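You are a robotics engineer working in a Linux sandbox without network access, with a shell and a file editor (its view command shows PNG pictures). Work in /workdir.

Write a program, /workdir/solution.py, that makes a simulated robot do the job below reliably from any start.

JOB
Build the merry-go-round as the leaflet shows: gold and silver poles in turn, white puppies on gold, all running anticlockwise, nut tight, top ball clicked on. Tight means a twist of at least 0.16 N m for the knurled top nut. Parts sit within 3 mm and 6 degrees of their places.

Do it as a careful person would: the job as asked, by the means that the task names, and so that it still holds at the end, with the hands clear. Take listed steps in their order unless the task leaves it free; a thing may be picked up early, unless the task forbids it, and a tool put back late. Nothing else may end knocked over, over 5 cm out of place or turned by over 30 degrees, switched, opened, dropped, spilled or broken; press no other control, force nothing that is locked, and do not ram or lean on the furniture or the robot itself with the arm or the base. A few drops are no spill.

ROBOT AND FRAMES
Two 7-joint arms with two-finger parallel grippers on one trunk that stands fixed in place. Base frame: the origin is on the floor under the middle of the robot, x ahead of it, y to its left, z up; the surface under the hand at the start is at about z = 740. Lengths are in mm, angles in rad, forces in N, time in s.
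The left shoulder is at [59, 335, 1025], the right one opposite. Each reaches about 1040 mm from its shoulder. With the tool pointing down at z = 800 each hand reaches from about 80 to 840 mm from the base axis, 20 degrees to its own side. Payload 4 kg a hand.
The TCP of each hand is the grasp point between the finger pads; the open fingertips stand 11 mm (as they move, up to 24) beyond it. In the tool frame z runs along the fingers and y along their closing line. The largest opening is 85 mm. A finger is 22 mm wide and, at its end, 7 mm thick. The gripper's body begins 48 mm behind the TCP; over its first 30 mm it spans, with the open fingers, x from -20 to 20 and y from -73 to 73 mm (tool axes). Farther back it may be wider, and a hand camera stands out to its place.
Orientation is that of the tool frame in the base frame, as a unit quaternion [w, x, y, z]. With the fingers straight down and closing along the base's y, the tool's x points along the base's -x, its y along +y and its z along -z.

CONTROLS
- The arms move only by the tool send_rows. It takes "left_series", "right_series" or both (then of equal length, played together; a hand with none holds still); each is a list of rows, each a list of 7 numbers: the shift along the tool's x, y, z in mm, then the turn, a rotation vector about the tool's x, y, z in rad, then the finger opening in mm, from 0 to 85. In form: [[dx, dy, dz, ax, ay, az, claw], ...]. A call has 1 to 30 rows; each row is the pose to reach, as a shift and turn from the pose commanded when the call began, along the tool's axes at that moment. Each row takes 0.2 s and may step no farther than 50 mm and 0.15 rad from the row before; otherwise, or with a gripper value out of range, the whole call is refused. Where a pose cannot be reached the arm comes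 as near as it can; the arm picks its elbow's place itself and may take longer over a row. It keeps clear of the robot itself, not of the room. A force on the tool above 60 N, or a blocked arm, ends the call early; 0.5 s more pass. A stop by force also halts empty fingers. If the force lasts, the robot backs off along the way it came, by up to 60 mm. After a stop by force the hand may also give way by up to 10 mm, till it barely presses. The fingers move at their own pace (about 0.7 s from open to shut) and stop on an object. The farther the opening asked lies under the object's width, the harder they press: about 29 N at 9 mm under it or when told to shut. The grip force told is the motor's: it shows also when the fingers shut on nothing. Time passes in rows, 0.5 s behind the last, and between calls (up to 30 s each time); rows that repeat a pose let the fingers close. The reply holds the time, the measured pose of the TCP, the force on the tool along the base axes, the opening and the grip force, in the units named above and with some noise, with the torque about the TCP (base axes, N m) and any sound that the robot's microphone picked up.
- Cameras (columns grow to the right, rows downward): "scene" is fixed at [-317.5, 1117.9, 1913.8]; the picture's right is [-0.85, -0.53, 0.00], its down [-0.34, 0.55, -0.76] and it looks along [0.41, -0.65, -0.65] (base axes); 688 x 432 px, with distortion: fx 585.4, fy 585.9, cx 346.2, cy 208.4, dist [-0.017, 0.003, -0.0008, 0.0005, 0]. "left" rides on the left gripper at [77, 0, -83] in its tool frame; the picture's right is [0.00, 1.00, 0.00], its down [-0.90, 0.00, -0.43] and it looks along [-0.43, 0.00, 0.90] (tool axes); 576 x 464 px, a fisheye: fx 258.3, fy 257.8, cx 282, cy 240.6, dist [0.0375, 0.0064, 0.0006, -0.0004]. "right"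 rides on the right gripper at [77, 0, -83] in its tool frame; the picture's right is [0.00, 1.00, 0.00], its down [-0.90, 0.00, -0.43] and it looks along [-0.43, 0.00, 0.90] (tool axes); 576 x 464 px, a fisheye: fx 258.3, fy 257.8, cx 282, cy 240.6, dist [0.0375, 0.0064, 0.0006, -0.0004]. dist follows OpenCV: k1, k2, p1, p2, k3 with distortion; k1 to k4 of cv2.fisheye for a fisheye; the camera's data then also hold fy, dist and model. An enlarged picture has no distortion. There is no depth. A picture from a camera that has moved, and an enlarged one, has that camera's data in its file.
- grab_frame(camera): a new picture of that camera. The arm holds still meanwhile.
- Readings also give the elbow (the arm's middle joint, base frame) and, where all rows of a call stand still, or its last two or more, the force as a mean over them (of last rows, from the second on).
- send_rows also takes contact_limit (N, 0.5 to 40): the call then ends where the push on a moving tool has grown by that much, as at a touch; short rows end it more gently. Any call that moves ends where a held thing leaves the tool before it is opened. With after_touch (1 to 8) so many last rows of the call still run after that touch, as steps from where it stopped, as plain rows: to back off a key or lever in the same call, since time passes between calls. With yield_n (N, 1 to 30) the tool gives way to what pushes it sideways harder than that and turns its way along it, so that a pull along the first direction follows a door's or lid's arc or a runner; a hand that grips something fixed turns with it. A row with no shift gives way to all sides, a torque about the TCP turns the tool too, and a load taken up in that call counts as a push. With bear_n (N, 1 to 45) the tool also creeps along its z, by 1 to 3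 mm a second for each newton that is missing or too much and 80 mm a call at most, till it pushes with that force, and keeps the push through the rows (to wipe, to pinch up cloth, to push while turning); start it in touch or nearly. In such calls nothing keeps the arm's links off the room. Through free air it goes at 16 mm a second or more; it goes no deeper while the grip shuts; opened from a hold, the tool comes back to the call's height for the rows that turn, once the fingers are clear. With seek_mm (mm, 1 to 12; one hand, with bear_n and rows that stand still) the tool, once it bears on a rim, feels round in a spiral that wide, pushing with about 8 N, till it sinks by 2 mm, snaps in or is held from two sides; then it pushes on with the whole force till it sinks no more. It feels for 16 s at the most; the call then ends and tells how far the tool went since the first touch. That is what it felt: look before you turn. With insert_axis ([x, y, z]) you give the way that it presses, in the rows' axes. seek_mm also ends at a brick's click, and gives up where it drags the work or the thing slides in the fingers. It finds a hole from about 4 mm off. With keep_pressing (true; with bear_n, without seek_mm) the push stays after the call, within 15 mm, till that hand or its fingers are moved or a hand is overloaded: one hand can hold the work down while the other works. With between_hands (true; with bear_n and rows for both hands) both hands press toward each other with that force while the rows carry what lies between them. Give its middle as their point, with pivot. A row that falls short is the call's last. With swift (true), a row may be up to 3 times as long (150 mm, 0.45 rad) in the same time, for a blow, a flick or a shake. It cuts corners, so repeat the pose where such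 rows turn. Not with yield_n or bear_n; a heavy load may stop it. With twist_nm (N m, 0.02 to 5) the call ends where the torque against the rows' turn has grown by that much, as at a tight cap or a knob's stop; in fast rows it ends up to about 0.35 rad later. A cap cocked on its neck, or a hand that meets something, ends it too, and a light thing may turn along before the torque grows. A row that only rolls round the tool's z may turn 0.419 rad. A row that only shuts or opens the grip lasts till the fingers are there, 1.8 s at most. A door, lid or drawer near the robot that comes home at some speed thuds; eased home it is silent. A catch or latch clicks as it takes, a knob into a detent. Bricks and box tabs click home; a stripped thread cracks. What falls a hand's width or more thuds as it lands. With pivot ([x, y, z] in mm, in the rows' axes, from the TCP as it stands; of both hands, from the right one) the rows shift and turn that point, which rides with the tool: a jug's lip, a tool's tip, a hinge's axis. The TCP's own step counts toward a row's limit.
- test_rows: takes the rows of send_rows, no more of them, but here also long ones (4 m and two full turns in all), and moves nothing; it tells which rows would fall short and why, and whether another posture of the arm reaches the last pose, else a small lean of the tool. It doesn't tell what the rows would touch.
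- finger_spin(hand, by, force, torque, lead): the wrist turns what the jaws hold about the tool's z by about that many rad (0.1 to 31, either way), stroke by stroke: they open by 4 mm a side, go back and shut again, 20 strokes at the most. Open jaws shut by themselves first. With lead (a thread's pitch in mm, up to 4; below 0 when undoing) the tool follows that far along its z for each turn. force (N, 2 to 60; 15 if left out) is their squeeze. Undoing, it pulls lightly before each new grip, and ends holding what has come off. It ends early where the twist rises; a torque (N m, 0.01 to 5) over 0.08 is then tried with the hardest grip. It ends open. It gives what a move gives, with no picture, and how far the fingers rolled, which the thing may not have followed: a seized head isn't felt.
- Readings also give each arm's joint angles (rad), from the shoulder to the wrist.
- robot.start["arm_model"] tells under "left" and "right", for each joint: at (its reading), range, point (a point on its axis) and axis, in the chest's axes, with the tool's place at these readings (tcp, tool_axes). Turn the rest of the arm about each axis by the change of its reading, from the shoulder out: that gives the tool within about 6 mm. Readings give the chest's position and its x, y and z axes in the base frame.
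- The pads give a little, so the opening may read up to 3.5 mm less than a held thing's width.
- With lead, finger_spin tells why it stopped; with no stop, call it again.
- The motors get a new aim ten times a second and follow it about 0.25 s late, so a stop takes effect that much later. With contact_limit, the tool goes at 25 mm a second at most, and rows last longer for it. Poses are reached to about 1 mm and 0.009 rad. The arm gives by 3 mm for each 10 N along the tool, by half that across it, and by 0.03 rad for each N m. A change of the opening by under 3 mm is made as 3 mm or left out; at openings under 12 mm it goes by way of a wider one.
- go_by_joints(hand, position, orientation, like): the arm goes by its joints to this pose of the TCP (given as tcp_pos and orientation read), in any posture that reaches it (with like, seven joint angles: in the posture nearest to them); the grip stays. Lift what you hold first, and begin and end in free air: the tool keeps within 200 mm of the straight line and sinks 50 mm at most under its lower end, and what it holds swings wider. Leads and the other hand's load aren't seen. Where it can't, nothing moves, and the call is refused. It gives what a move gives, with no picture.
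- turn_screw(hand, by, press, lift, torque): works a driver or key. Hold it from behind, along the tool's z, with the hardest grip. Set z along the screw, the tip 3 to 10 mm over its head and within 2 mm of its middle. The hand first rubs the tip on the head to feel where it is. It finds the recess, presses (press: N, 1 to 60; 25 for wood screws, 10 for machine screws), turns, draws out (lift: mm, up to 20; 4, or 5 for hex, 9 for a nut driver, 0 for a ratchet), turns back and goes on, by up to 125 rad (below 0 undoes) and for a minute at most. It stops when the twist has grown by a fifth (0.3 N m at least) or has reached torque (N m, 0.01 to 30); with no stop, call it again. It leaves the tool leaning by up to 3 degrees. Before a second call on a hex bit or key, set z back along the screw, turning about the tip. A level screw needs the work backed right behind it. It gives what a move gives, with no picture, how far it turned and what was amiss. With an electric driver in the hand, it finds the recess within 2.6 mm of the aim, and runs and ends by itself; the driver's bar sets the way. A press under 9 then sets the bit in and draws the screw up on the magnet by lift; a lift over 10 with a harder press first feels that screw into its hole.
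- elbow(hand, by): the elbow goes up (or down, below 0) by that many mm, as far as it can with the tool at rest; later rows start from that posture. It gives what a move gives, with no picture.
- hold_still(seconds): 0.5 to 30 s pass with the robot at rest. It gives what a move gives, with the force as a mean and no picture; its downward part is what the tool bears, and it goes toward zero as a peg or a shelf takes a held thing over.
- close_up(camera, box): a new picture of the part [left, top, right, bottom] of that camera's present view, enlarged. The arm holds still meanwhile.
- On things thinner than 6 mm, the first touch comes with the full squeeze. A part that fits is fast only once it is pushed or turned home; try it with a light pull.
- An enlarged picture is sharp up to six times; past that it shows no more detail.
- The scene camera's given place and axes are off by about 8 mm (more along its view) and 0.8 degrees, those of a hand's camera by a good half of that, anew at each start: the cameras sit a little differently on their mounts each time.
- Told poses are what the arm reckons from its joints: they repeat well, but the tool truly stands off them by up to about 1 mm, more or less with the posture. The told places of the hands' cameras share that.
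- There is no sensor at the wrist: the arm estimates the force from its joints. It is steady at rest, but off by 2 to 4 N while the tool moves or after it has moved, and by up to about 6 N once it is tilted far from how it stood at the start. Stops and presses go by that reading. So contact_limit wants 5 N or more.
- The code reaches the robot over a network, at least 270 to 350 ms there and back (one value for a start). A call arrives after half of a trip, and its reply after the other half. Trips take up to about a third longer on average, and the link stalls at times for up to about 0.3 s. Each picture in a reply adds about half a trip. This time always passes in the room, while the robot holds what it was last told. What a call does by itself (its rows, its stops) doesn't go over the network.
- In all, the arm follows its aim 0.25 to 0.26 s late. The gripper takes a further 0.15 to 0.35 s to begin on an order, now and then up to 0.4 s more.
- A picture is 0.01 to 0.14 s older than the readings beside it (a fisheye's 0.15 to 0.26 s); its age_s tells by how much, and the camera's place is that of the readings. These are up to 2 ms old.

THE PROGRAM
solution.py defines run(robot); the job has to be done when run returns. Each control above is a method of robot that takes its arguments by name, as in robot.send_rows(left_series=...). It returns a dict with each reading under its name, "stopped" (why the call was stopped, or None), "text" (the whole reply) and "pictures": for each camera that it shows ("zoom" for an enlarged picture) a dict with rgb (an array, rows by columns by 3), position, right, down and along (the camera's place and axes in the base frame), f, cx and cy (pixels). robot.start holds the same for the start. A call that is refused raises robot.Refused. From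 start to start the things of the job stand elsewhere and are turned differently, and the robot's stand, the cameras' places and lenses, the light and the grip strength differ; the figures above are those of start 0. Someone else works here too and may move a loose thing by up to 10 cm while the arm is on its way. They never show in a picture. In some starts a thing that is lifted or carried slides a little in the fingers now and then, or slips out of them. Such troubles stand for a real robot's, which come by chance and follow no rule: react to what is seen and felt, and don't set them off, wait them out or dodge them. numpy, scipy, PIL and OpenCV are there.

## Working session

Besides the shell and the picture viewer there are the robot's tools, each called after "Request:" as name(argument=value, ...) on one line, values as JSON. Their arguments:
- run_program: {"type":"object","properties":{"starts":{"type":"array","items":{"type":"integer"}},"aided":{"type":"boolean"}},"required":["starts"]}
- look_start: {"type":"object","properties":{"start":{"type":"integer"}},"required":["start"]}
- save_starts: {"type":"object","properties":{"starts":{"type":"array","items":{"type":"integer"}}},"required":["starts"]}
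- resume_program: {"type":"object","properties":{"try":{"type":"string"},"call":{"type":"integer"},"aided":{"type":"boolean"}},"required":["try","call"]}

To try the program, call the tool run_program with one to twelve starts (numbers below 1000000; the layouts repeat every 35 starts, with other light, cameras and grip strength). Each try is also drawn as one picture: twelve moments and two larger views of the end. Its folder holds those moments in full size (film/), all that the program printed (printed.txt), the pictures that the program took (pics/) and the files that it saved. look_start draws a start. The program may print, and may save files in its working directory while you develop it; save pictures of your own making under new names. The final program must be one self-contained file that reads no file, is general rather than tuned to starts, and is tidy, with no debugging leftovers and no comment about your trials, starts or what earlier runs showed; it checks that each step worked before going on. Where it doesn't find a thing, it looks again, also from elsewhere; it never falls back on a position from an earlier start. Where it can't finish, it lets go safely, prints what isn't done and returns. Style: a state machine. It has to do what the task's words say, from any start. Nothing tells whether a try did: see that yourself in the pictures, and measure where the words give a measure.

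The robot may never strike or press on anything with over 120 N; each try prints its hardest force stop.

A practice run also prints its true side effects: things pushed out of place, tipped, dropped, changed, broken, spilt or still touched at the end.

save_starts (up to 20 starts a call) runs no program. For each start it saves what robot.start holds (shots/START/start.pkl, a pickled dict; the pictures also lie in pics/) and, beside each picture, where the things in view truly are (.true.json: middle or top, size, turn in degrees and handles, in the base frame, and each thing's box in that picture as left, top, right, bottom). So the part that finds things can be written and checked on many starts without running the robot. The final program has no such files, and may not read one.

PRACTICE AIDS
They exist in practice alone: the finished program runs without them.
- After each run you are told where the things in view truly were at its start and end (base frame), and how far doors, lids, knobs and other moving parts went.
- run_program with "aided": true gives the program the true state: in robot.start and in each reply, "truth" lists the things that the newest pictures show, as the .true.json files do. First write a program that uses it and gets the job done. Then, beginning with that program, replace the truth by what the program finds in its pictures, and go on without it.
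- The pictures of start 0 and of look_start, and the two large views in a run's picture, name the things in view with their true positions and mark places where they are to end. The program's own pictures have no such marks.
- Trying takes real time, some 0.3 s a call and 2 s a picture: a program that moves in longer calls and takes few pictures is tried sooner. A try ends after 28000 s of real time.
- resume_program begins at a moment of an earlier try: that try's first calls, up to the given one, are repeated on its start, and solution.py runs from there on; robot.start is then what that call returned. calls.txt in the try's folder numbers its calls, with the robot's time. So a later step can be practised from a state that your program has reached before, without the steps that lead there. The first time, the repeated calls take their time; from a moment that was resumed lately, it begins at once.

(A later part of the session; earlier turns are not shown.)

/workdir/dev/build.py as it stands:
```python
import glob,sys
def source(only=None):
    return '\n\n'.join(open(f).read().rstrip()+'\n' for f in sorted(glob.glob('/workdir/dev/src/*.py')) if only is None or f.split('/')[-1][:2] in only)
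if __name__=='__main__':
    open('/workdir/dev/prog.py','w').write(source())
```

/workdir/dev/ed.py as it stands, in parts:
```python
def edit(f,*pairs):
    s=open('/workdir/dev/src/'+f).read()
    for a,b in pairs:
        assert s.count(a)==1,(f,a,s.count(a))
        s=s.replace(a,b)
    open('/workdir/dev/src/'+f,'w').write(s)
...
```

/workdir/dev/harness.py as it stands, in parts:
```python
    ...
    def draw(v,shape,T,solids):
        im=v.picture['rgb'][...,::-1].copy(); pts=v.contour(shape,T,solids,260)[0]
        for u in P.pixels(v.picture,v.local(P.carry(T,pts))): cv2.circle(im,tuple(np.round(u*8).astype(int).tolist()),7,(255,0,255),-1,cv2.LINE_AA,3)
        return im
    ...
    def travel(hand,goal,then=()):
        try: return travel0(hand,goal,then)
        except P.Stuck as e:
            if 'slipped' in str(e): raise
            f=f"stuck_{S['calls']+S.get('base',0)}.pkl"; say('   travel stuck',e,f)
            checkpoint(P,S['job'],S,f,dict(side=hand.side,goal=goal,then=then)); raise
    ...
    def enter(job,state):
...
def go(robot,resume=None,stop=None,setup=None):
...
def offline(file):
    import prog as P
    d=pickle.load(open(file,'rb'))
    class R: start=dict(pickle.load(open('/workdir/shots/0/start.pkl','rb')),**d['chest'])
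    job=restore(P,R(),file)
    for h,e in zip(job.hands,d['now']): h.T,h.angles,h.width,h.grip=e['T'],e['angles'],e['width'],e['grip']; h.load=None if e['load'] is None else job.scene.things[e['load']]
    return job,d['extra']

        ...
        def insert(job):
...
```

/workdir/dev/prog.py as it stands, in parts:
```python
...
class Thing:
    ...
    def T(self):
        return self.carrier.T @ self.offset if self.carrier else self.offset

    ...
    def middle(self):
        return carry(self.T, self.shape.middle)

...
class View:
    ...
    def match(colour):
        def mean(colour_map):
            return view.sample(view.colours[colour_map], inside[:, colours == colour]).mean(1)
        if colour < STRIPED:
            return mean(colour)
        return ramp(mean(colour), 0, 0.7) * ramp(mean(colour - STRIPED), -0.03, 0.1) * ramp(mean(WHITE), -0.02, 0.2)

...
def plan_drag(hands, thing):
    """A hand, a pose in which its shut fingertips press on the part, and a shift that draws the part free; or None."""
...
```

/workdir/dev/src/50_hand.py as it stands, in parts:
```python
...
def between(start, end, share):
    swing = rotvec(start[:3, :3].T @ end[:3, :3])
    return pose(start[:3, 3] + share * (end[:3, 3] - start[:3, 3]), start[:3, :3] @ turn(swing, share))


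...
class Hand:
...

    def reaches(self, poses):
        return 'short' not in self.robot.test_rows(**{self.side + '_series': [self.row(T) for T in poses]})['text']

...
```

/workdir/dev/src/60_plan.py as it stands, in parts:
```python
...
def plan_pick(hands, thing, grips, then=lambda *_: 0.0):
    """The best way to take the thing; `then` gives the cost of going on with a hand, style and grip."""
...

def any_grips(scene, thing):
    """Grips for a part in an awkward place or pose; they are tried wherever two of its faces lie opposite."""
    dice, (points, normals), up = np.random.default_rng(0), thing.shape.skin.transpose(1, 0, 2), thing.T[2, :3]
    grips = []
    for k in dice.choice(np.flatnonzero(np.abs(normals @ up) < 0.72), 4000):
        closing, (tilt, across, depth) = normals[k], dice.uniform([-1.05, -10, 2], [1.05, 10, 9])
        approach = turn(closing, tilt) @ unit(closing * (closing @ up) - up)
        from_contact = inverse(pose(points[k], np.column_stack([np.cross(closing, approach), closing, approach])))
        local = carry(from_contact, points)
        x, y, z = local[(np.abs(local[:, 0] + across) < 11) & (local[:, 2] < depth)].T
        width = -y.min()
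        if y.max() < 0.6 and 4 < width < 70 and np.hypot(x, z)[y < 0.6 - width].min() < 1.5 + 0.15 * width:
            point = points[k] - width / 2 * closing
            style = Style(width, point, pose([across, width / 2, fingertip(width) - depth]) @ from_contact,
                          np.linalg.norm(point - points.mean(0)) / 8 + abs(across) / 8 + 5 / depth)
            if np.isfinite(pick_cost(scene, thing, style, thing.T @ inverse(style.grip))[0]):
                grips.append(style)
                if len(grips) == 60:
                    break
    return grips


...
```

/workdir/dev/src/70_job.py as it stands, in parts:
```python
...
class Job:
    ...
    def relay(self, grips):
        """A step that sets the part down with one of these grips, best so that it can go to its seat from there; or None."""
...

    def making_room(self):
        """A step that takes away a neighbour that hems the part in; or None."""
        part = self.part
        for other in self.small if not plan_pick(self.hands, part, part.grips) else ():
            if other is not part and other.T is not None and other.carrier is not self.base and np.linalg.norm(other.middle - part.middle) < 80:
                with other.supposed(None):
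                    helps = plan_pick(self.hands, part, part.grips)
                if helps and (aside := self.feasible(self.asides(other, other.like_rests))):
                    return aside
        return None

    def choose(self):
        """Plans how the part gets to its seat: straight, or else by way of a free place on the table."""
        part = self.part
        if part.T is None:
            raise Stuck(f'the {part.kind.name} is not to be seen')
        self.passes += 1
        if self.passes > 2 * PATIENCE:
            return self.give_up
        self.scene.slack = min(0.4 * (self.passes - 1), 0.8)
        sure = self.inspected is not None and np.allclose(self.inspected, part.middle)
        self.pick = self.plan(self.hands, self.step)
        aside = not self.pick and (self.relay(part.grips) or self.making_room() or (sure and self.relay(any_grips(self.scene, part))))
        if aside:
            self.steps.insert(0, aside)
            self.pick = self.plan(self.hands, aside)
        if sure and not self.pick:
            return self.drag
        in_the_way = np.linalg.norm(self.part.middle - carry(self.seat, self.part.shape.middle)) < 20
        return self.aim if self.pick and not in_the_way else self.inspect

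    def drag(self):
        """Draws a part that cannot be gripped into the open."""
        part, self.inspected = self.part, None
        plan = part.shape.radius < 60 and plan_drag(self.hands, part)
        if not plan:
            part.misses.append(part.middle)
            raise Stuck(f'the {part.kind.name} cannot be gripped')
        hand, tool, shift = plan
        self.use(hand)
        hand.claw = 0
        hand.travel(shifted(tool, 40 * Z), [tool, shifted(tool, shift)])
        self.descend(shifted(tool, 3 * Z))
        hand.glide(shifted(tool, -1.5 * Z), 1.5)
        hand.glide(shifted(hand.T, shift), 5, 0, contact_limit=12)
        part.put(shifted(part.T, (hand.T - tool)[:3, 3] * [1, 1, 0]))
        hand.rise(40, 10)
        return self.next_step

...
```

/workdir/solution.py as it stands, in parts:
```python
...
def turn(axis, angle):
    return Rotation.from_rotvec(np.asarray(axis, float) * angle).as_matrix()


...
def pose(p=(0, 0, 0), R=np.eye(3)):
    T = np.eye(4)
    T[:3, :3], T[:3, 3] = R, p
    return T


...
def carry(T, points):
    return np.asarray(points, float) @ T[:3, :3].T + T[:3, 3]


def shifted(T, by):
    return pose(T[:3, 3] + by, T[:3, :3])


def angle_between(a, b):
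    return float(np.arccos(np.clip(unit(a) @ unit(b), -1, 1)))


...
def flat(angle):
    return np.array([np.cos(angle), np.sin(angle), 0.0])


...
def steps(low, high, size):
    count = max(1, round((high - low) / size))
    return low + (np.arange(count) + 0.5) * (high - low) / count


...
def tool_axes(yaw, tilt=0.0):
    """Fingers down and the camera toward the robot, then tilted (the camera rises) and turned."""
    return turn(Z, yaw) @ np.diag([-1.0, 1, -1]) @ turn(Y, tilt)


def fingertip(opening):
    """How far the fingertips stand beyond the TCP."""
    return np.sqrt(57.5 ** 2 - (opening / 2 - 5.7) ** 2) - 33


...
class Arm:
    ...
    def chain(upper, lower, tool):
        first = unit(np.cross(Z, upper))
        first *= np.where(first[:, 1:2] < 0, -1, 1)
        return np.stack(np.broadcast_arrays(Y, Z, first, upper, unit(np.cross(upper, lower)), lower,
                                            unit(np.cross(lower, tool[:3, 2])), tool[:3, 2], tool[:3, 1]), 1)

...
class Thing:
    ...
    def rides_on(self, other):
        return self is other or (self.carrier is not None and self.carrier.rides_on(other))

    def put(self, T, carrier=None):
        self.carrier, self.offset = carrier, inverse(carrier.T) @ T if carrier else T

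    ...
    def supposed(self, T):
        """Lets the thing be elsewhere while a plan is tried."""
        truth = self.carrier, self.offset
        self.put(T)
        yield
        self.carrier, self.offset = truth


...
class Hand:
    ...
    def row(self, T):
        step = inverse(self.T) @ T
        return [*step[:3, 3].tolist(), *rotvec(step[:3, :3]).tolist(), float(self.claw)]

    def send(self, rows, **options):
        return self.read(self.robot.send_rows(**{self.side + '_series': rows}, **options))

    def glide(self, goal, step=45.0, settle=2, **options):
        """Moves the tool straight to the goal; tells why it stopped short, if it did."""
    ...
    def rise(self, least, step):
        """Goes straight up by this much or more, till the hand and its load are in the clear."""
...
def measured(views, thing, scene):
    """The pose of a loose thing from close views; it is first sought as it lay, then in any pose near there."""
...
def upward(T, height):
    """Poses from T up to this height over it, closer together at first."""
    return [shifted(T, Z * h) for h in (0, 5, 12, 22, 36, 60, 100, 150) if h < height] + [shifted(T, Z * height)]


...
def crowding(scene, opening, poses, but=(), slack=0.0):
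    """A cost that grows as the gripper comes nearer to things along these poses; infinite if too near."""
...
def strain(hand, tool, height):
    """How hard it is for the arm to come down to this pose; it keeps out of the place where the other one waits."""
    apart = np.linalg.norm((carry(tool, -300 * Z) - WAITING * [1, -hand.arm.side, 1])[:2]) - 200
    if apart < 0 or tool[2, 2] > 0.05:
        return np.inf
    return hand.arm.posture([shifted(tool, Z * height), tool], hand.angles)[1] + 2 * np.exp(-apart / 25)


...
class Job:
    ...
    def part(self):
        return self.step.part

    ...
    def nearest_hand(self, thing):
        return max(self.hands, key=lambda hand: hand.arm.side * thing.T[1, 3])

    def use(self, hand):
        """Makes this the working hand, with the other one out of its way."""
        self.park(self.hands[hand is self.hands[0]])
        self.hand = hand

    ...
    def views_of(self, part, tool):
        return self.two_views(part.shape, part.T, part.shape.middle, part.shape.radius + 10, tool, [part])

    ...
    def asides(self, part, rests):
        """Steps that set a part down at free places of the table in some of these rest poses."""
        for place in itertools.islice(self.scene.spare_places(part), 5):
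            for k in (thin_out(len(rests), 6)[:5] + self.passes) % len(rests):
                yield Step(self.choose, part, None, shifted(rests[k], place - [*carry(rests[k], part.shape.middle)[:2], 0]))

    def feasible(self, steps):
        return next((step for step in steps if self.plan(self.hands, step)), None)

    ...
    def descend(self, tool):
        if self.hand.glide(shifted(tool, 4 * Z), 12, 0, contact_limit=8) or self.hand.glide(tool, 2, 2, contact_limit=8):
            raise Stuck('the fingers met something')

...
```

```bash
cd /workdir/runs/044_start77; sed -n 120,156p log.txt | cut -c1-220; ls fits | sed -n 72,84p; sed -n 390,403p calls.txt | cut -c1-400; cd /workdir/dev; python3 - <<'E'
from dv import *
import harness
job,_=harness.offline('/workdir/runs/044_start77/drag_392.pkl')
p=job.part
print(p.kind.name,p.T.round(2),p.middle)
pl=plan_drag(job.hands,p)
print(pl[0].side,pl[1].round(2),pl[2])
print([(t.kind.name,t.middle.round()) for t in job.scene.things if t.T is not None and np.linalg.norm(t.middle-p.middle)<200])
E
```

```text
[337 t=693 real=567] aim gold pole
   loc#35 q=0.90 at [595.8  51.3 786. ] d=[ 0.  -0.2  1.2] rot=[-0.1  0.   0.3] lean=0.2 true-[0.2 0.8 0.1]
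[344 t=702 real=575] inspect gold pole
   meas#36 q=0.95 at [ 472.8 -246.8  806.3] d=[-0.5  0.1  0. ] rot=[-0.1  0.   0.1] lean=0.1 true-[ 0.2 -0.2 -0.3]
[350 t=713 real=582] grasp gold pole
   pick right tilt 28 yaw 90 open 20 cost 1.65
   fit#37 q=0.94 at [ 472.9 -246.9  806.3] d=[ 0. -0. -0.] rot=[ 0. -0.  0.] lean=0.1 true-[ 0.1 -0.1 -0.3]
[357 t=725 real=590] insert gold pole
  !! FORCED DROP gold pole share 0.17 at [ 502. -201.  916.]
  !! insert: the gold pole slipped out of the fingers (forced)
[362 t=734 real=596] recover gold pole
[364 t=737 real=598] search gold pole
    moved: [('gold pole', [502, -194, 806], [489, -153, 764], 93)]
[386 t=774 real=685] next_step gold pole
[386 t=774 real=685] choose gold pole
[386 t=774 real=688] inspect gold pole
   meas#38 q=0.95 at [ 488.2 -152.5  763.6] d=[-0.6  0.2 -0.3] rot=[-0.3  3.2 -0.2] lean=93.0 true-[ 0.5  0.6 -0.8]
[392 t=819 real=708] next_step gold pole
[392 t=819 real=708] choose gold pole
[392 t=819 real=725] drag gold pole
[400 t=863 real=751] next_step gold pole
[400 t=863 real=751] choose gold pole
[400 t=863 real=752] aim gold pole
   loc#39 q=0.91 at [596.9  52.2 784.4] d=[ 1.1  0.9 -1.6] rot=[-0.2  0.1 -0. ] lean=0.3 true-[-0.9 -0.1  1.8]
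[409 t=882 real=763] inspect gold pole
   meas#40 q=0.05 at [509.5 -57.2 795.9] d=[-4.8 -1.7 32.3] rot=[ 74.  -91.  -51.8] lean=25.6 true-[-37.  -37.3  10.6]
  !! inspect: the gold pole is not where it was
[416 t=897 real=778] recover gold pole
[416 t=897 real=778] search gold pole
    moved: [('gold pole', [514, -55, 764], [489, -149, 764], 93)]
[445 t=948 real=838] next_step gold pole
[445 t=948 real=838] choose gold pole
[445 t=948 real=841] inspect gold pole
   meas#41 q=0.87 at [ 488.5 -149.7  764. ] d=[-0.9 -0.6  0.2] rot=[ 1.6  2.9 -1.3] lean=90.9 true-[ 0.1 -0.1 -1. ]
[452 t=989 real=862] next_step gold pole
[452 t=989 real=862] choose gold pole
[452 t=989 real=879] drag gold pole
036_inspect.jpg
037.pkl
037_grasp.jpg
038.pkl
038_inspect.jpg
039.pkl
039_aim.jpg
040.pkl
040_inspect.jpg
041.pkl
041_inspect.jpg
042.pkl
042_aim.jpg
390 817.4 s test_rows
391 819.4 s send_rows
392 819.7 s close_up
393 845.5 s send_rows
394 849.4 s go_by_joints
395 851.0 s send_rows
396 853.1 s send_rows
397 855.0 s send_rows
398 857.0 s send_rows
399 861.9 s send_rows
400 863.3 s send_rows
401 865.3 s send_rows
402 870.3 s go_by_joints
403 871.9 s send_rows
gold pole [[-5.0000e-02 -9.9000e-01 -1.4000e-01  4.9477e+02]
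 [-6.0000e-02 -1.3000e-01  9.9000e-01 -1.9994e+02]
 [-1.0000e+00  6.0000e-02 -5.0000e-02  7.6607e+02]
 [ 0.0000e+00  0.0000e+00  0.0000e+00  1.0000e+00]] [ 488.24753158 -152.45129237  763.55631765]
right [[-3.7000e-01  6.9000e-01 -6.2000e-01  5.0140e+02]
 [ 8.8000e-01  4.8000e-01  2.0000e-02 -1.5169e+02]
 [ 3.1000e-01 -5.4000e-01 -7.8000e-01  7.9417e+02]
 [ 0.0000e+00  0.0000e+00  0.0000e+00  1.0000e+00]] [25.88190451 96.59258263  0.        ]
[('pole tray', array([ 535., -190.,  759.])), ('canopy', array([ 591., -172.,  782.])), ('top ball', array([ 413., -336.,  752.])), ('bead', array([ 420., -248.,  766.])), ('gold pole', array([ 488., -152.,  764.])), ('silver pole', array([ 473., -171.,  806.])), ('gold pole', array([473., -95., 806.])), ('silver pole', array([ 473., -285.,  806.])), ('gold pole', array([ 473., -209.,  806.])), ('silver pole', array([ 473., -133.,  806.]))]
```

View /workdir/runs/044_start77/fits/038_inspect.jpg

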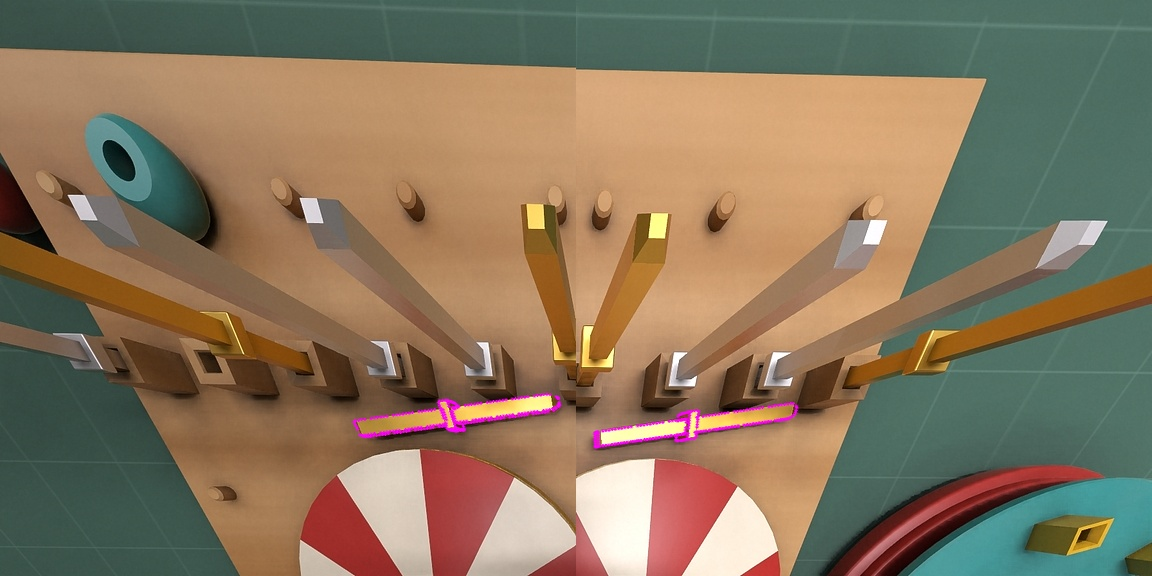

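```bash
cd /workdir/dev; cp -r src src_v9; python3 build.py; cat > exp_drag.py <<'E'
import sys; sys.path.insert(0,'/workdir/dev')
import harness, numpy as np
def run(robot):
    job=harness.go(robot,stop=lambda job,state: state.__name__=='next_step')
    import prog as P
    from prog import shifted,Z,X,Y
    def drive(state,until):
        state=job.enter(state)
        while state and state.__name__ not in until: state=job.enter(state)
    all_steps=list(job.steps); dice=np.random.default_rng(int(abs(robot.start['left_tcp_pos'][0])*10))
    def measure(part):
        job.use(job.nearest_hand(part))
        T,q=P.measured(job.views_of(part,P.pose(part.middle,P.tool_axes(0))),part,job.scene); return T,q
    for k,rests in ((4,lambda p:p.kind.stances[1]),(3,lambda p:p.kind.stances[1]),(10,lambda p:p.kind.stances[1]),(18,lambda p:p.kind.stances[0])):
        step=all_steps[k]; part=step.part; job.steps=[step]; job.passes=job.setbacks=0
        aside=job.feasible(job.asides(part,rests(part)))
        if not aside: print('no aside',part.kind.name); continue
        job.steps=[aside,step]; drive(job.choose,('next_step','give_up')); job.steps=[step]
        T,q=measure(part); part.put(T); print(part.kind.name,'laid',part.middle.round(),round(q,2))
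        for mode in ('old','touch','touch3','bear'):
            part.misses=[np.zeros(3)]*int(dice.integers(1,5))
            P.ways_out=lambda scene,thing,a=dice.uniform(0,7): [30*P.flat(a+b) for b in (0,2,4)]
            plan=P.plan_drag(job.hands,part); part.misses=[]
            if not plan: print('  no plan'); continue
            hand,tool,shift=plan
            if dice.random()<0.6:
                pts=P.carry(tool,[(x,y,P.fingertip(0)) for x in(-9.5,9.5) for y in(-6,6)]); top=pts[pts[:,2].argmin()]
                R=P.turn(P.flat(dice.uniform(0,7)),0.6)@tool[:3,:3]; c=np.array([(x,y,P.fingertip(0)) for x in(-9.5,9.5) for y in(-6,6)])@R.T
                t2=P.pose(top-c[c[:,2].argmin()],R)
                if np.isfinite(P.strain(hand,t2,40)+P.crowding(job.scene,0,P.upward(t2,100),[part])): tool=t2
            try:
                job.use(hand); hand.claw=0; hand.travel(shifted(tool,40*Z),[tool,shifted(tool,shift)])
                job.descend(shifted(tool,3*Z)); f0=hand.force.copy(); s=None
                if mode=='old': hand.glide(shifted(tool,-1.5*Z),1.5)
                elif mode in('touch','touch3'):
                    s=hand.glide(shifted(tool,-6*Z),1,2,contact_limit=5); f1=hand.force-f0; z1=hand.T[2,3]-tool[2,3]
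                    print('   touch',s,f1.round(1),round(z1,1))
                if mode=='bear':
                    down=(hand.T[:3,:3].T@-Z).tolist()
                    try: r=hand.send([hand.row(hand.T)]*8+[hand.row(shifted(hand.T,shift*j/10)) for j in range(1,11)],bear_n=6,insert_axis=down); s2=r['stopped']
                    except robot.Refused as e: print('refused',e); s2=None
                    f1=hand.force-f0; z1=hand.T[2,3]-tool[2,3]
                else:
                    if mode=='old': f1=hand.force-f0; z1=hand.T[2,3]-tool[2,3]
                    s2=hand.glide(shifted(hand.T,shift-Z*{'old':0,'touch':1,'touch3':3}[mode]),5,0,contact_limit=20 if mode!='old' else 12)
                f2=hand.force-f0; moved=(hand.T-tool)[:3,3]; before=part.middle
                hand.rise(40,10); part.put(shifted(part.T,moved*[.5,.5,0])); part.misses=[np.zeros(3)]
                T,q=measure(part); part.put(T)
                print('  ',mode,'lean',round(np.degrees(P.angle_between(tool[:3,2],-Z))),'f1',f1.round(1),'z1',round(z1,1),'f2',f2.round(1),s2,'tool',moved.round(1),'part',(part.middle-before).round(1),'q',round(q,2))
            except P.Stuck as e: print('  stuck',e); hand.rise(40,10)
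        part.misses=[]
E
cp exp_drag.py ../solution.py
```

```text
(no output)
```

Request:
run_program(starts=[3,8], aided=true)

```text
start 3: the program ran to its end; ended at 872 s after 327 calls; force stops 0; side effects: none; picture: runs/045_start3/film.png
truly, at the start (base frame, mm): round red base middle [485.0, -76.0, 847.0], turned -92.0 degrees; white bearing ring middle [319.0, -354.0, 762.0], turned -90.0 degrees; teal turntable middle [493.0, 160.0, 772.0], turned -90.0 degrees; gold pole middle [373.0, -245.0, 806.0], turned -90.0 degrees; white wooden puppy middle [367.0, 237.0, 777.0], turned -90.0 degrees; silver pole middle [373.0, -283.0, 806.0], turned -90.0 degrees; brown wooden puppy middle [367.0, 159.0, 777.0], turned -90.0 degrees; gold pole middle [373.0, -359.0, 806.0], turned -90.0 degrees; white wooden puppy middle [367.0, 81.0, 777.0], turned -90.0 degrees; silver pole middle [373.0, -321.0, 806.0], turned -90.0 degrees; brown wooden puppy middle [315.0, 237.0, 777.0], turned -90.0 degrees; gold pole middle [373.0, -397.0, 806.0], turned -90.0 degrees; white wooden puppy middle [315.0, 159.0, 777.0], turned -90.0 degrees; silver pole middle [373.0, -435.0, 806.0], turned -90.0 degrees; brown wooden puppy middle [315.0, 81.0, 777.0], turned -90.0 degrees; striped drum middle [322.0, -169.0, 763.0], turned 0.0 degrees
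truly, at the end (base frame, mm): round red base middle [485.0, -76.0, 847.0], turned -92.0 degrees; white bearing ring middle [319.0, -354.0, 762.0], turned -90.0 degrees; teal turntable middle [493.0, 160.0, 772.0], turned -90.0 degrees; gold pole middle [442.0, 446.0, 745.0], turned 178.0 degrees; white wooden puppy middle [367.0, 237.0, 777.0], turned -90.0 degrees; silver pole middle [373.0, -283.0, 806.0], turned -90.0 degrees; brown wooden puppy middle [367.0, 159.0, 777.0], turned -90.0 degrees; gold pole middle [373.0, -359.0, 806.0], turned -90.0 degrees; white wooden puppy middle [367.0, 81.0, 777.0], turned -90.0 degrees; silver pole middle [373.0, -321.0, 806.0], turned -90.0 degrees; brown wooden puppy middle [315.0, 237.0, 777.0], turned -90.0 degrees; gold pole middle [373.0, -397.0, 806.0], turned -90.0 degrees; white wooden puppy middle [634.0, 414.0, 746.0], turned 0.0 degrees; silver pole middle [373.0, -435.0, 806.0], turned -90.0 degrees; brown wooden puppy middle [315.0, 81.0, 777.0], turned -90.0 degrees; striped drum middle [322.0, -169.0, 763.0], turned 0.0 degrees
 stopped in row 8 (left hand): the force on the tool changed by as much as was asked; the commanded pose now lies on the row's line, as far along as the tool got [-0.1  3.8  2. ] -1.5
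   touch lean 43 f1 [-0.1  3.8  2. ] z1 -1.5 f2 [ 1.9  2.1 -0.9] None tool [-14.2 -27.1  -2.6] part [-0.3 -0.9 -0.3] q 0.89
   touch stopped in row 7 (left hand): the force on the tool changed by as much as was asked; the commanded pose now lies on the row's line, as far along as the tool got [-1.5 -1.  -1.1] 1.0
   touch3 lean 11 f1 [-1.5 -1.  -1.1] z1 1.0 f2 [-3.9 -2.7  8.7] None tool [28.8  6.3  1.1] part [27.8  5.8 -0.1] q 0.86
   bear lean 44 f1 [-0.8  0.2 10.4] z1 -1.6 f2 [-0.8  0.2 10.4] None tool [27.9 12.  -1.6] part [24.  11.6  0.2] q 0.83
no aside spacer
white puppy laid [620. 400. 747.] 0.81
   old lean 29 f1 [0.3 1.9 3.4] z1 -1.2 f2 [-1.1 -0.9  0. ] None tool [ 11.2 -27.6  -1. ] part [ 3.4 -7.2  0.4] q 0.82
   touch stopped in row 10 (left hand): the force on the tool changed by as much as was asked; the commanded pose now lies on the row's line, as far along as the tool got [ 0.3 -1.3  0.2] -1.8
   touch lean 34 f1 [ 0.3 -1.3  0.2] z1 -1.8 f2 [-0.4  0.2 -0.9] None tool [ -5.7 -29.8  -2.8] part [-0.3 -1.7 -0. ] q 0.8
   touch stopped in row 11 (left hand): the force on the tool changed by as much as was asked; the commanded pose now lies on the row's line, as far along as the tool got [-0.3  0.1  0.7] -1.9
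   touch3 lean 29 f1 [-0.3  0.1  0.7] z1 -1.9 f2 [2.2 0.  3.7] None tool [-19.7  21.6  -1.9] part [-17.6  18.9  -0.1] q 0.82
   bear lean 6 f1 [-4.7  0.9  5.6] z1 -1.6 f2 [-4.7  0.9  5.6] None tool [29.6  1.7 -1.6] part [29.3  2.4 -0.2] q 0.79
bead laid [679. 300. 749.] 0.95
  stuck the left arm does not reach there
   touch stopped in row 9 (left hand): the force on the tool changed by as much as was asked; the commanded pose now lies on the row's line, as far along as the tool got [-2.6  0.2 -0.6] -1.4
   touch lean 35 f1 [-2.6  0.2 -0.6] z1 -1.4 f2 [-2.1 -1.1  0.3] None tool [ 28.  -10.6  -2.6] part [-4.4  0.9  0.1] q 0.96
   touch stopped in row 10 (left hand): the force on the tool changed by as much as was asked; the commanded pose now lies on the row's line, as far along as the tool got [ 0.7 -1.8 -2.1] -0.9
   touch3 lean 0 f1 [ 0.7 -1.8 -2.1] z1 -0.9 f2 [ 1.6 -3.9  2.7] None tool [-20.2  18.6  -0.7] part [-14.1  15.1   0.1] q 0.94
   bear lean 3 f1 [ 0.9  1.3 -0.9] z1 -14.9 f2 [ 0.9  1.3 -0.9] None tool [ 21.3  21.4 -14.9] part [-6.2 -3.4 -0.1] q 0.97

start 8: the program ran to its end; ended at 880 s after 404 calls; force stops 0; side effects: none; picture: runs/045_start8/film.png
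truly, at the start (base frame, mm): round red base middle [481.0, 25.0, 847.0], turned -92.0 degrees; white bearing ring middle [369.0, -254.0, 762.0], turned -90.0 degrees; teal turntable middle [543.0, 260.0, 772.0], turned -90.0 degrees; gold pole middle [423.0, -145.0, 806.0], turned -90.0 degrees; white wooden puppy middle [417.0, 337.0, 777.0], turned -90.0 degrees; silver pole middle [423.0, -183.0, 806.0], turned -90.0 degrees; brown wooden puppy middle [417.0, 259.0, 777.0], turned -90.0 degrees; gold pole middle [423.0, -259.0, 806.0], turned -90.0 degrees; white wooden puppy middle [417.0, 181.0, 777.0], turned -90.0 degrees; silver pole middle [423.0, -221.0, 806.0], turned -90.0 degrees; brown wooden puppy middle [365.0, 337.0, 777.0], turned -90.0 degrees; gold pole middle [423.0, -297.0, 806.0], turned -90.0 degrees; white wooden puppy middle [365.0, 259.0, 777.0], turned -90.0 degrees; silver pole middle [423.0, -335.0, 806.0], turned -90.0 degrees; brown wooden puppy middle [365.0, 181.0, 777.0], turned -90.0 degrees; striped drum middle [408.0, -71.0, 763.0], turned -10.0 degrees
truly, at the end (base frame, mm): round red base middle [481.0, 25.0, 847.0], turned -92.0 degrees; white bearing ring middle [369.0, -254.0, 762.0], turned -90.0 degrees; teal turntable middle [543.0, 260.0, 772.0], turned -90.0 degrees; gold pole middle [423.0, -145.0, 806.0], turned -90.0 degrees; white wooden puppy middle [495.0, 509.0, 746.0], turned 0.0 degrees; silver pole middle [423.0, -183.0, 806.0], turned -90.0 degrees; brown wooden puppy middle [417.0, 259.0, 777.0], turned -90.0 degrees; gold pole middle [615.0, -489.0, 745.0], turned 159.0 degrees; white wooden puppy middle [417.0, 181.0, 777.0], turned -90.0 degrees; silver pole middle [423.0, -221.0, 806.0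], turned -90.0 degrees; brown wooden puppy middle [365.0, 337.0, 777.0], turned -90.0 degrees; gold pole middle [423.0, -297.0, 806.0], turned -90.0 degrees; white wooden puppy middle [365.0, 259.0, 777.0], turned -90.0 degrees; silver pole middle [423.0, -335.0, 806.0], turned -90.0 degrees; brown wooden puppy middle [365.0, 181.0, 777.0], turned -90.0 degrees; striped drum middle [408.0, -71.0, 763.0], turned -10.0 degrees
s much as was asked; the commanded pose now lies on the row's line, as far along as the tool got [ 0.3 -1.2  1.7] -0.8
   touch lean 34 f1 [ 0.3 -1.2  1.7] z1 -0.8 f2 [ 1.7  0.  -1.3] None tool [-21.7  21.3  -2.3] part [-6.6  0.5 -0.1] q 0.92
   touch stopped in row 7 (left hand): the force on the tool changed by as much as was asked; the commanded pose now lies on the row's line, as far along as the tool got [-1.1  1.6  0.1] 0.2
   touch3 lean 38 f1 [-1.1  1.6  0.1] z1 0.2 f2 [0.  0.2 0.7] None tool [ 20.3 -21.6  -3.3] part [ 0.  -0.   0.5] q 0.92
   bear lean 28 f1 [ 0.3 -2.6  3.4] z1 -6.7 f2 [ 0.3 -2.6  3.4] None tool [26.1 14.5 -6.7] part [13.2  1.2 -0.5] q 0.91
white puppy laid [559. 521. 746.] 0.81
   old lean 0 f1 [ 1.5 -1.3  2.4] z1 -0.4 f2 [2.4 0.2 3. ] None tool [-27.3 -10.1  -0.4] part [-21.5  -8.    0.2] q 0.8
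   touch stopped in row 9 (left hand): the force on the tool changed by as much as was asked; the commanded pose now lies on the row's line, as far along as the tool got [-1.5 -0.4 -0.7] -0.9
   touch lean 6 f1 [-1.5 -0.4 -0.7] z1 -0.9 f2 [0.  1.  0.4] None tool [-19.  -21.8  -1.1] part [ -9.1 -11.3  -0.1] q 0.82
   touch stopped in row 9 (left hand): the force on the tool changed by as much as was asked; the commanded pose now lies on the row's line, as far along as the tool got [-2.4 -3.2 -0.6] -0.8
   touch3 lean 6 f1 [-2.4 -3.2 -0.6] z1 -0.8 f2 [0.  1.5 3.5] None tool [-22.4 -17.9  -1. ] part [-18.4 -15.7   0.1] q 0.81
   bear lean 3 f1 [ 2.7 -2.4  5.8] z1 -0.7 f2 [ 2.7 -2.4  5.8] None tool [-14.9  23.7  -0.7] part [-15.3  22.5  -0. ] q 0.81
bead laid [ 420. -500.  748.] 0.94
   old lean 26 f1 [-0.6  0.9  1.3] z1 -0.9 f2 [-0.7 -0.9 -0.6] None tool [-21.5  20.7  -2. ] part [ 0.9 -1.5 -0.5] q 0.94
   touch stopped in row 5 (right hand): the force on the tool changed by as much as was asked; the commanded pose now lies on the row's line, as far along as the tool got [-0.9  0.9  1.8] 0.4
   touch lean 35 f1 [-0.9  0.9  1.8] z1 0.4 f2 [ 0.2 -0.3  1.6] None tool [-21.8  19.9  -0.2] part [ 1.1 -0.4  0.2] q 0.95
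   touch stopped in row 8 (right hand): the force on the tool changed by as much as was asked; the commanded pose now lies on the row's line, as far along as the tool got [ 0.5 -0.2  1.4] -0.3
   touch3 lean 10 f1 [ 0.5 -0.2  1.4] z1 -0.3 f2 [-0.2 -1.9  0.7] None tool [15.9 25.8 -3. ] part [2.8 1.6 0.1] q 0.96
   bear lean 10 f1 [-1.2  0.8  2.7] z1 -0.5 f2 [-1.2  0.8  2.7] None tool [ 18.6 -22.3  -0.5] part [ 17.5 -22.6   0. ] q 0.96
```

```bash
cd /workdir/dev; cp solution_v7.py ../solution.py; python3 - <<'E'
from ed import *
edit('50_hand.py',('''    def reaches(self, poses):''','''    def draw(self, shift):
        """Bears down lightly on what is under the fingers and takes it along by a level shift."""
        shares = np.r_[np.zeros(8), np.linspace(0.05, 1, 20)]
        self.send([self.row(shifted(self.T, share * shift)) for share in shares], bear_n=6, insert_axis=(-self.T[2, :3]).tolist())

    def reaches(self, poses):'''))
edit('70_job.py',('''        self.descend(shifted(tool, 3 * Z))
        hand.glide(shifted(tool, -1.5 * Z), 1.5)
        hand.glide(shifted(hand.T, shift), 5, 0, contact_limit=12)
''','''        self.descend(shifted(tool, 3 * Z))
        hand.draw(shift)
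'''),
('''        aside = not self.pick and (self.relay(part.grips) or self.making_room() or (sure and self.relay(any_grips(self.scene, part))))
        if aside:
            self.steps.insert(0, aside)
            self.pick = self.plan(self.hands, aside)
''','''        first = not self.pick and (self.relay(part.grips) or (sure and (self.making_room() or self.relay(any_grips(self.scene, part)))))
        if first:
            self.steps = [first] + [step for step in self.steps if not first.carrier or step.part is not first.part]
            self.pick = self.plan(self.hands, first)
'''))
between('70_job.py','    def making_room(self):','    def choose(self):','''    def making_room(self):
        """A step that takes away one of the neighbours that hem the part in, to its own seat if it may go first; or None."""
        part = self.part
        peers = self.poles if part in self.poles else [puppy for puppy in self.puppies if puppy.kind is part.kind]
        near = [other for other in self.scene.things if other is not part and other.kind.grips and other.T is not None
                and not other.rides_on(self.base) and np.linalg.norm(other.middle - part.middle) < other.shape.radius + 90]
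        near.sort(key=lambda other: (other in peers, -other.shape.radius, -np.linalg.norm(other.middle - part.middle)))
        for other in obstacles(self.hands, part, near)[::-1]:
            own = [step for step in self.steps if step.part is other and other in peers]
            rests = other.kind.stances[-1] if other in self.poles else other.like_rests
            if step := self.feasible(itertools.chain(own, self.asides(other, rests))):
                return step
        return None

''')
edit('60_plan.py',('''def any_grips(scene, thing):''','''def obstacles(hands, thing, suspects):
    """The fewest of the suspects without which the thing could be gripped; the earlier ones are rather left."""
    def grippable(gone):
        with contextlib.ExitStack() as stack:
            for other in gone:
                stack.enter_context(other.supposed(None))
            return plan_pick(hands, thing, thing.grips)

    if not grippable(suspects):
        return []
    for spared in suspects:
        fewer = [other for other in suspects if other is not spared]
        suspects = fewer if grippable(fewer) else suspects
    return suspects


def any_grips(scene, thing):'''))
E
python3 build.py; python3 - <<'E'
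from dv import *
import harness,time
job,_=harness.offline('/workdir/runs/044_start77/drag_392.pkl')
p=job.part; job.inspected=p.middle
t=time.time(); s=job.choose(); print(s.__name__,time.time()-t,[(x.part.kind.name,x.carrier and x.carrier.kind.name,x.part.middle.round()) for x in job.steps[:7]])
E
python3 t43.py 1 ../runs/044_start12/fits/171.pkl ../runs/044_start79/fits/068.pkl ../runs/044_start79/fits/067.pkl ../runs/044_start80/fits/070.pkl; cat dv.py | head -40
```

```text
aim 5.445785760879517 [('silver pole', 'turntable', array([ 473., -171.,  806.])), ('gold pole', 'turntable', array([ 488., -152.,  764.])), ('gold pole', 'turntable', array([473., -95., 806.])), ('silver pole', 'turntable', array([ 473., -285.,  806.])), ('gold pole', 'turntable', array([ 473., -209.,  806.])), ('silver pole', 'turntable', array([ 473., -133.,  806.])), ('white puppy', 'gold pole', array([468., 387., 777.]))]
uns/044_start12/fits/171.pkl q 0.97 [ 408.  -152.6  761.1] [-0.  0.  1.] lik 1.22 1s
uns/044_start79/fits/068.pkl q 0.87 [ 340.4 -116.8  821.5] [-0.3  -0.68  0.67] lik 0.73 76s
uns/044_start79/fits/067.pkl q 0.55 [ 354.7 -159.9  759. ] [-0.72  0.62  0.32] lik 0.33 70s
uns/044_start80/fits/070.pkl q 0.66 [ 499.6 -256.5  761.8] [-1.    0.05 -0.05] lik 1.05 82s
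from prog import *
import pickle,time,sys
class FakeHand:
    def __init__(s,side,green): s.side=side; s.green=green; s.lens=LENS; s.load=None
    def bodies(s,T): return [(gripper(s.opening),T)]
def load(f):
    d=pickle.load(open(f,'rb')); H={s:FakeHand(s,g) for s,g in d['green'].items()}; V=[]
    for e in d['log']:
        h=H[e['hand']]; h.T=e['tool']; h.opening=e['opening']; v=View(e['pic'],h); v.tag=e['tag']; V.append(v)
    return V,H,d
def plane(v,o,a,b,ra,rb,res,step=5,img=None):
    us=np.arange(ra[0],ra[1],res); ws=np.arange(rb[1],rb[0],-res)
    P=np.array(o,float)+us[None,:,None]*np.array(a,float)+ws[:,None,None]*np.array(b,float)
    im=v.sample(v.picture['rgb'] if img is None else img,P)[...,::-1].copy(); ov=im.copy()
    for u in range(int(np.ceil(ra[0]/step))*step,int(ra[1]),step):
        x=int(round((u-ra[0])/res)); cv2.line(ov,(x,0),(x,len(ws)),(255,0,0),1)
        if u%(2*step)==0: [cv2.putText(i,str(u),(x+2,12),0,0.4,(255,0,0),1) for i in (im,ov)]
    for w in range(int(np.ceil(rb[0]/step))*step,int(rb[1]),step):
        y=int(round((rb[1]-w)/res)); cv2.line(ov,(0,y),(len(us),y),(255,0,0),1)
        if w%(2*step)==0: [cv2.putText(i,str(w),(2,y-2),0,0.4,(255,0,0),1) for i in (im,ov)]
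    return cv2.addWeighted(im,0.7,ov,0.3,0)
def tile(ims,cols,out='/workdir/dev/m1.png',width=None):
    rows=[]
    for k in range(0,len(ims),cols):
        r=ims[k:k+cols]; h=max(i.shape[0] for i in r); rows.append(np.hstack([np.pad(i,((0,h-i.shape[0]),(0,3),(0,0))) for i in r]))
    w=max(r.shape[1] for r in rows); M=np.vstack([np.pad(r,((0,3),(0,w-r.shape[1]),(0,0))) for r in rows])
    if width: M=cv2.resize(M,None,fx=width/w,fy=width/w,interpolation=cv2.INTER_AREA)
    cv2.imwrite(out,M)
def draw(v,items,scale=1,solids=(),text=None):
    im=cv2.resize(v.picture['rgb'][...,::-1].copy(),None,fx=scale,fy=scale,interpolation=cv2.INTER_CUBIC)
    for shape,T in items:
        P=v.contour(shape,T,list(solids),400)[0]
        for u in pixels(v.picture,v.local(carry(T,P))): cv2.circle(im,tuple(np.round(((u+0.5)*scale-0.5)*8).astype(int).tolist()),6,(255,0,255),-1,cv2.LINE_AA,3)
    if text: cv2.putText(im,text,(5,22),0,0.7,(0,0,0),4); cv2.putText(im,text,(5,22),0,0.7,(0,255,255),2)
    return im
def classes(v):
    pal={RED:(0,0,255),TEAL:(255,200,0),GOLD:(0,230,255),WHITE:(255,255,255),BROWN:(0,60,140),WOOD:(120,160,200),GREEN:(0,90,0)}
    im=np.zeros(v.picture['rgb'].shape,np.float32)
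    for c in (GREEN,WOOD,BROWN,WHITE,TEAL,RED,GOLD): a=v.colours[c][...,None]; im=im*(1-a)+a*np.array(pal[c],np.float32)
    return im.astype(np.uint8)
```

View /workdir/dev/m1.png

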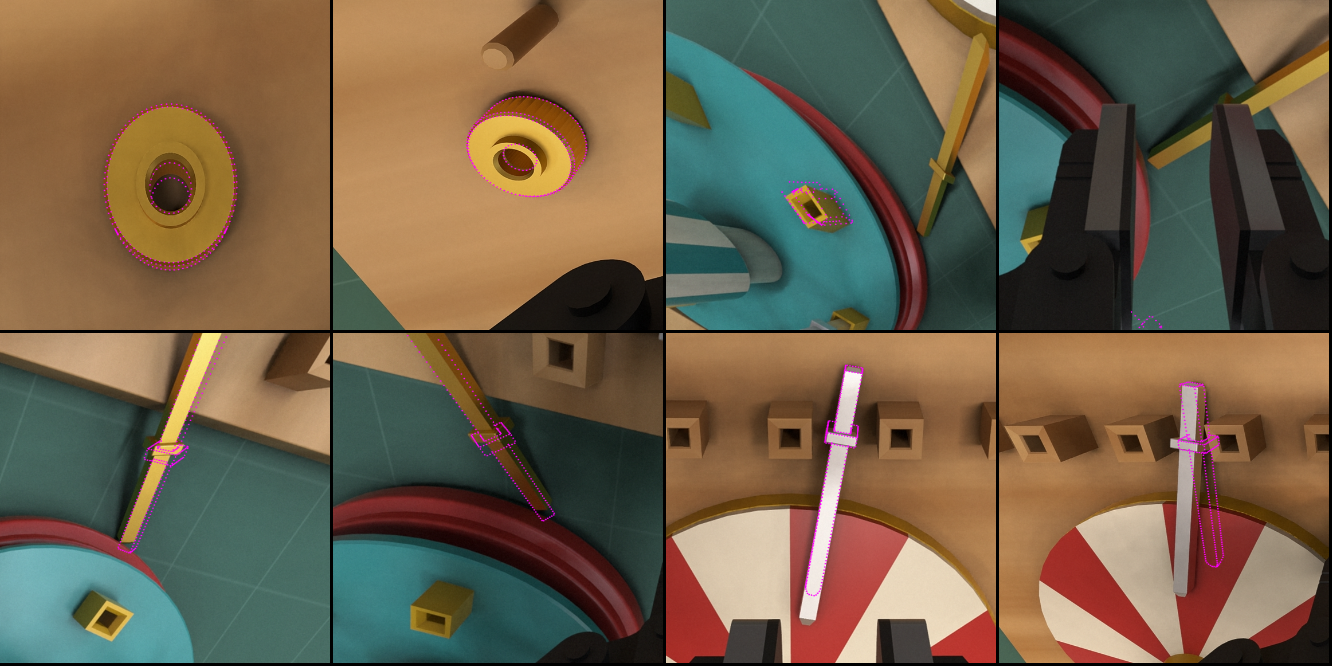

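```bash
cd /workdir/dev; python3 - <<'E'
import re,glob,pickle,numpy as np
out=[]
for r in sorted(glob.glob('/workdir/runs/04[34]_*')):
    part=None
    for l in open(r+'/log.txt'):
        m=re.match(r'\[\d+ t=\d+ real=\d+\] (\w+) (.*)',l)
        if m: part=m[2]
        m=re.match(r'\s+meas#(\d+) q=([\d.]+) at (\[[^\]]*\]) d=(\[[^\]]*\]).*lean=([\d.]+)(?: true-(\[[^\]]*\]))?',l)
        if m:
            f=lambda s:np.array(s[1:-1].split(),float)
            off=f(m[6]) if m[6] else None
            if part=='nut' or (float(m[2])<0.78 or (off is not None and np.linalg.norm(off)>4)) and off is not None and np.linalg.norm(off+f(m[4]))<45: print(r[-11:],m[1],part,m[2],m[3],'lean',m[5],'off',off,'guess off',None if off is None else np.linalg.norm(off+f(m[4])).round())
E
```

```text
043_start12 76 white puppy 0.47 [348.8 167.5 757.2] lean 0.0 off [ 0.2 -4.5  8.8] guess off 9.0
043_start12 79 white puppy 0.35 [347.8 167.5 792.5] lean 93.9 off [  0.4  -6.1 -26.9] guess off 10.0
043_start12 82 white puppy 0.48 [349.1 163.8 774.3] lean 73.8 off [ 0.  -2.1 -7.1] guess off 10.0
043_start79 8 bearing ring 0.28 [ 286.1 -288.1  767.5] lean 29.1 off [-0.1 14.1 -5.5] guess off 34.0
043_start80 12 turntable 0.16 [630.9  43.5 785.2] lean 25.1 off [ -9.  -21.7  33.1] guess off 43.0
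043_start80 14 turntable 0.78 [629.8   8.7 798.4] lean 131.4 off [-2.9  8.9  6.7] guess off 33.0
043_start80 15 turntable 0.81 [630.1   8.2 797.9] lean 131.7 off [-3.3  9.4  7.2] guess off 12.0
043_start80 17 turntable 0.80 [630.2   8.2 798.1] lean 131.7 off [-3.4  9.5  6.9] guess off 12.0
043_start80 19 turntable 0.82 [629.3   8.5 798.1] lean 131.2 off [-2.4  9.2  7. ] guess off 12.0
043_start80 21 turntable 0.83 [629.5   8.8 797.9] lean 131.3 off [-2.6  8.8  7.1] guess off 12.0
043_start80 23 turntable 0.83 [630.    8.8 797.9] lean 131.3 off [-3.   8.9  7.2] guess off 12.0
043_start80 25 turntable 0.50 [629.8  12.3 799.2] lean 130.9 off [-1.2  6.3  5.9] guess off 12.0
043_start80 27 turntable 0.93 [630.2  10.6 797.6] lean 131.3 off [-2.2  8.1  7.4] guess off 9.0
044_start12 44 gold pole 0.56 [ 415.5 -318.5  745.3] lean 94.3 off [  5.3 -10.6   9.6] guess off 20.0
044_start12 168 nut 0.98 [ 296.5 -331.1  746. ] lean 0.0 off None guess off None
044_start12 171 nut 0.97 [ 408.  -152.6  761.1] lean 0.0 off None guess off None
044_start12 177 nut 0.75 [457.4  55.  913.8] lean 11.1 off None guess off None
044_start12 178 nut 0.76 [457.7  55.2 904.1] lean 177.2 off None guess off None
044_start12 179 nut 0.72 [458.7  54.8 903.6] lean 178.9 off None guess off None
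044_start12 180 nut 0.79 [457.9  54.8 904. ] lean 178.2 off None guess off None
044_start12 181 nut 0.77 [458.1  54.7 904.1] lean 177.7 off None guess off None
044_start77 91 white puppy 0.76 [438.7 113.1 744.7] lean 90.0 off [0.8 0.4 1.3] guess off 0.0
044_start77 153 nut 0.94 [ 611.5 -330.3  745.8] lean 0.0 off None guess off None
044_start77 156 nut 0.95 [ 535.1 -151.6  761.1] lean 0.0 off None guess off None
044_start77 162 nut 0.61 [597.2  51.9 913.9] lean 13.2 off None guess off None
044_start77 163 nut 0.72 [596.6  51.8 915.4] lean 19.9 off None guess off None
044_start77 164 nut 0.69 [595.4  52.2 915.7] lean 26.5 off None guess off None
044_start77 165 nut 0.41 [590.4  56.7 915.3] lean 32.1 off None guess off None
044_start77 166 nut 0.79 [596.4  52.5 916.4] lean 0.0 off None guess off None
044_start77 168 nut 0.76 [596.3  52.  916. ] lean 0.0 off None guess off None
044_start77 169 nut 0.59 [594.8  49.  919. ] lean 0.0 off None guess off None
044_start77 172 nut 0.69 [596.2  52.8 910.9] lean 0.0 off None guess off None
044_start77 173 nut 0.81 [596.8  51.4 916. ] lean 0.0 off None guess off None
044_start77 177 nut 0.83 [400.1  77.9 742.1] lean 0.0 off None guess off None
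044_start77 178 nut 0.93 [399.   78.9 743.5] lean 0.0 off None guess off None
044_start79 67 gold pole 0.51 [ 343.7 -114.2  745.4] lean 95.4 off [ 11.9 -48.5  12.4] guess off 41.0
044_start79 102 white puppy 0.26 [321.8  82.9 768.4] lean 92.0 off [-16.6 -10.1 -10.4] guess off 31.0
044_start79 103 white puppy 0.53 [312.3  75.5 759. ] lean 123.9 off [-6.3 -1.6 -1. ] guess off 30.0
044_start79 131 nut 0.81 [ 467.7 -426.1  745.3] lean 0.0 off None guess off None
044_start79 134 nut 0.95 [ 439.  -305.8  763.4] lean 0.0 off None guess off None
044_start80 70 silver pole 0.66 [ 499.7 -256.8  760.9] lean 92.6 off [-1.6 -1.5 10.2] guess off 9.0
044_start80 75 silver pole 0.80 [ 513.1 -279.6  763.8] lean 85.9 off [-3.5  0.3 12. ] guess off 23.0
044_start80 104 white puppy 0.75 [415.5 208.8 778.8] lean 0.0 off [-0.5  0.2 -1.8] guess off 1.0
```

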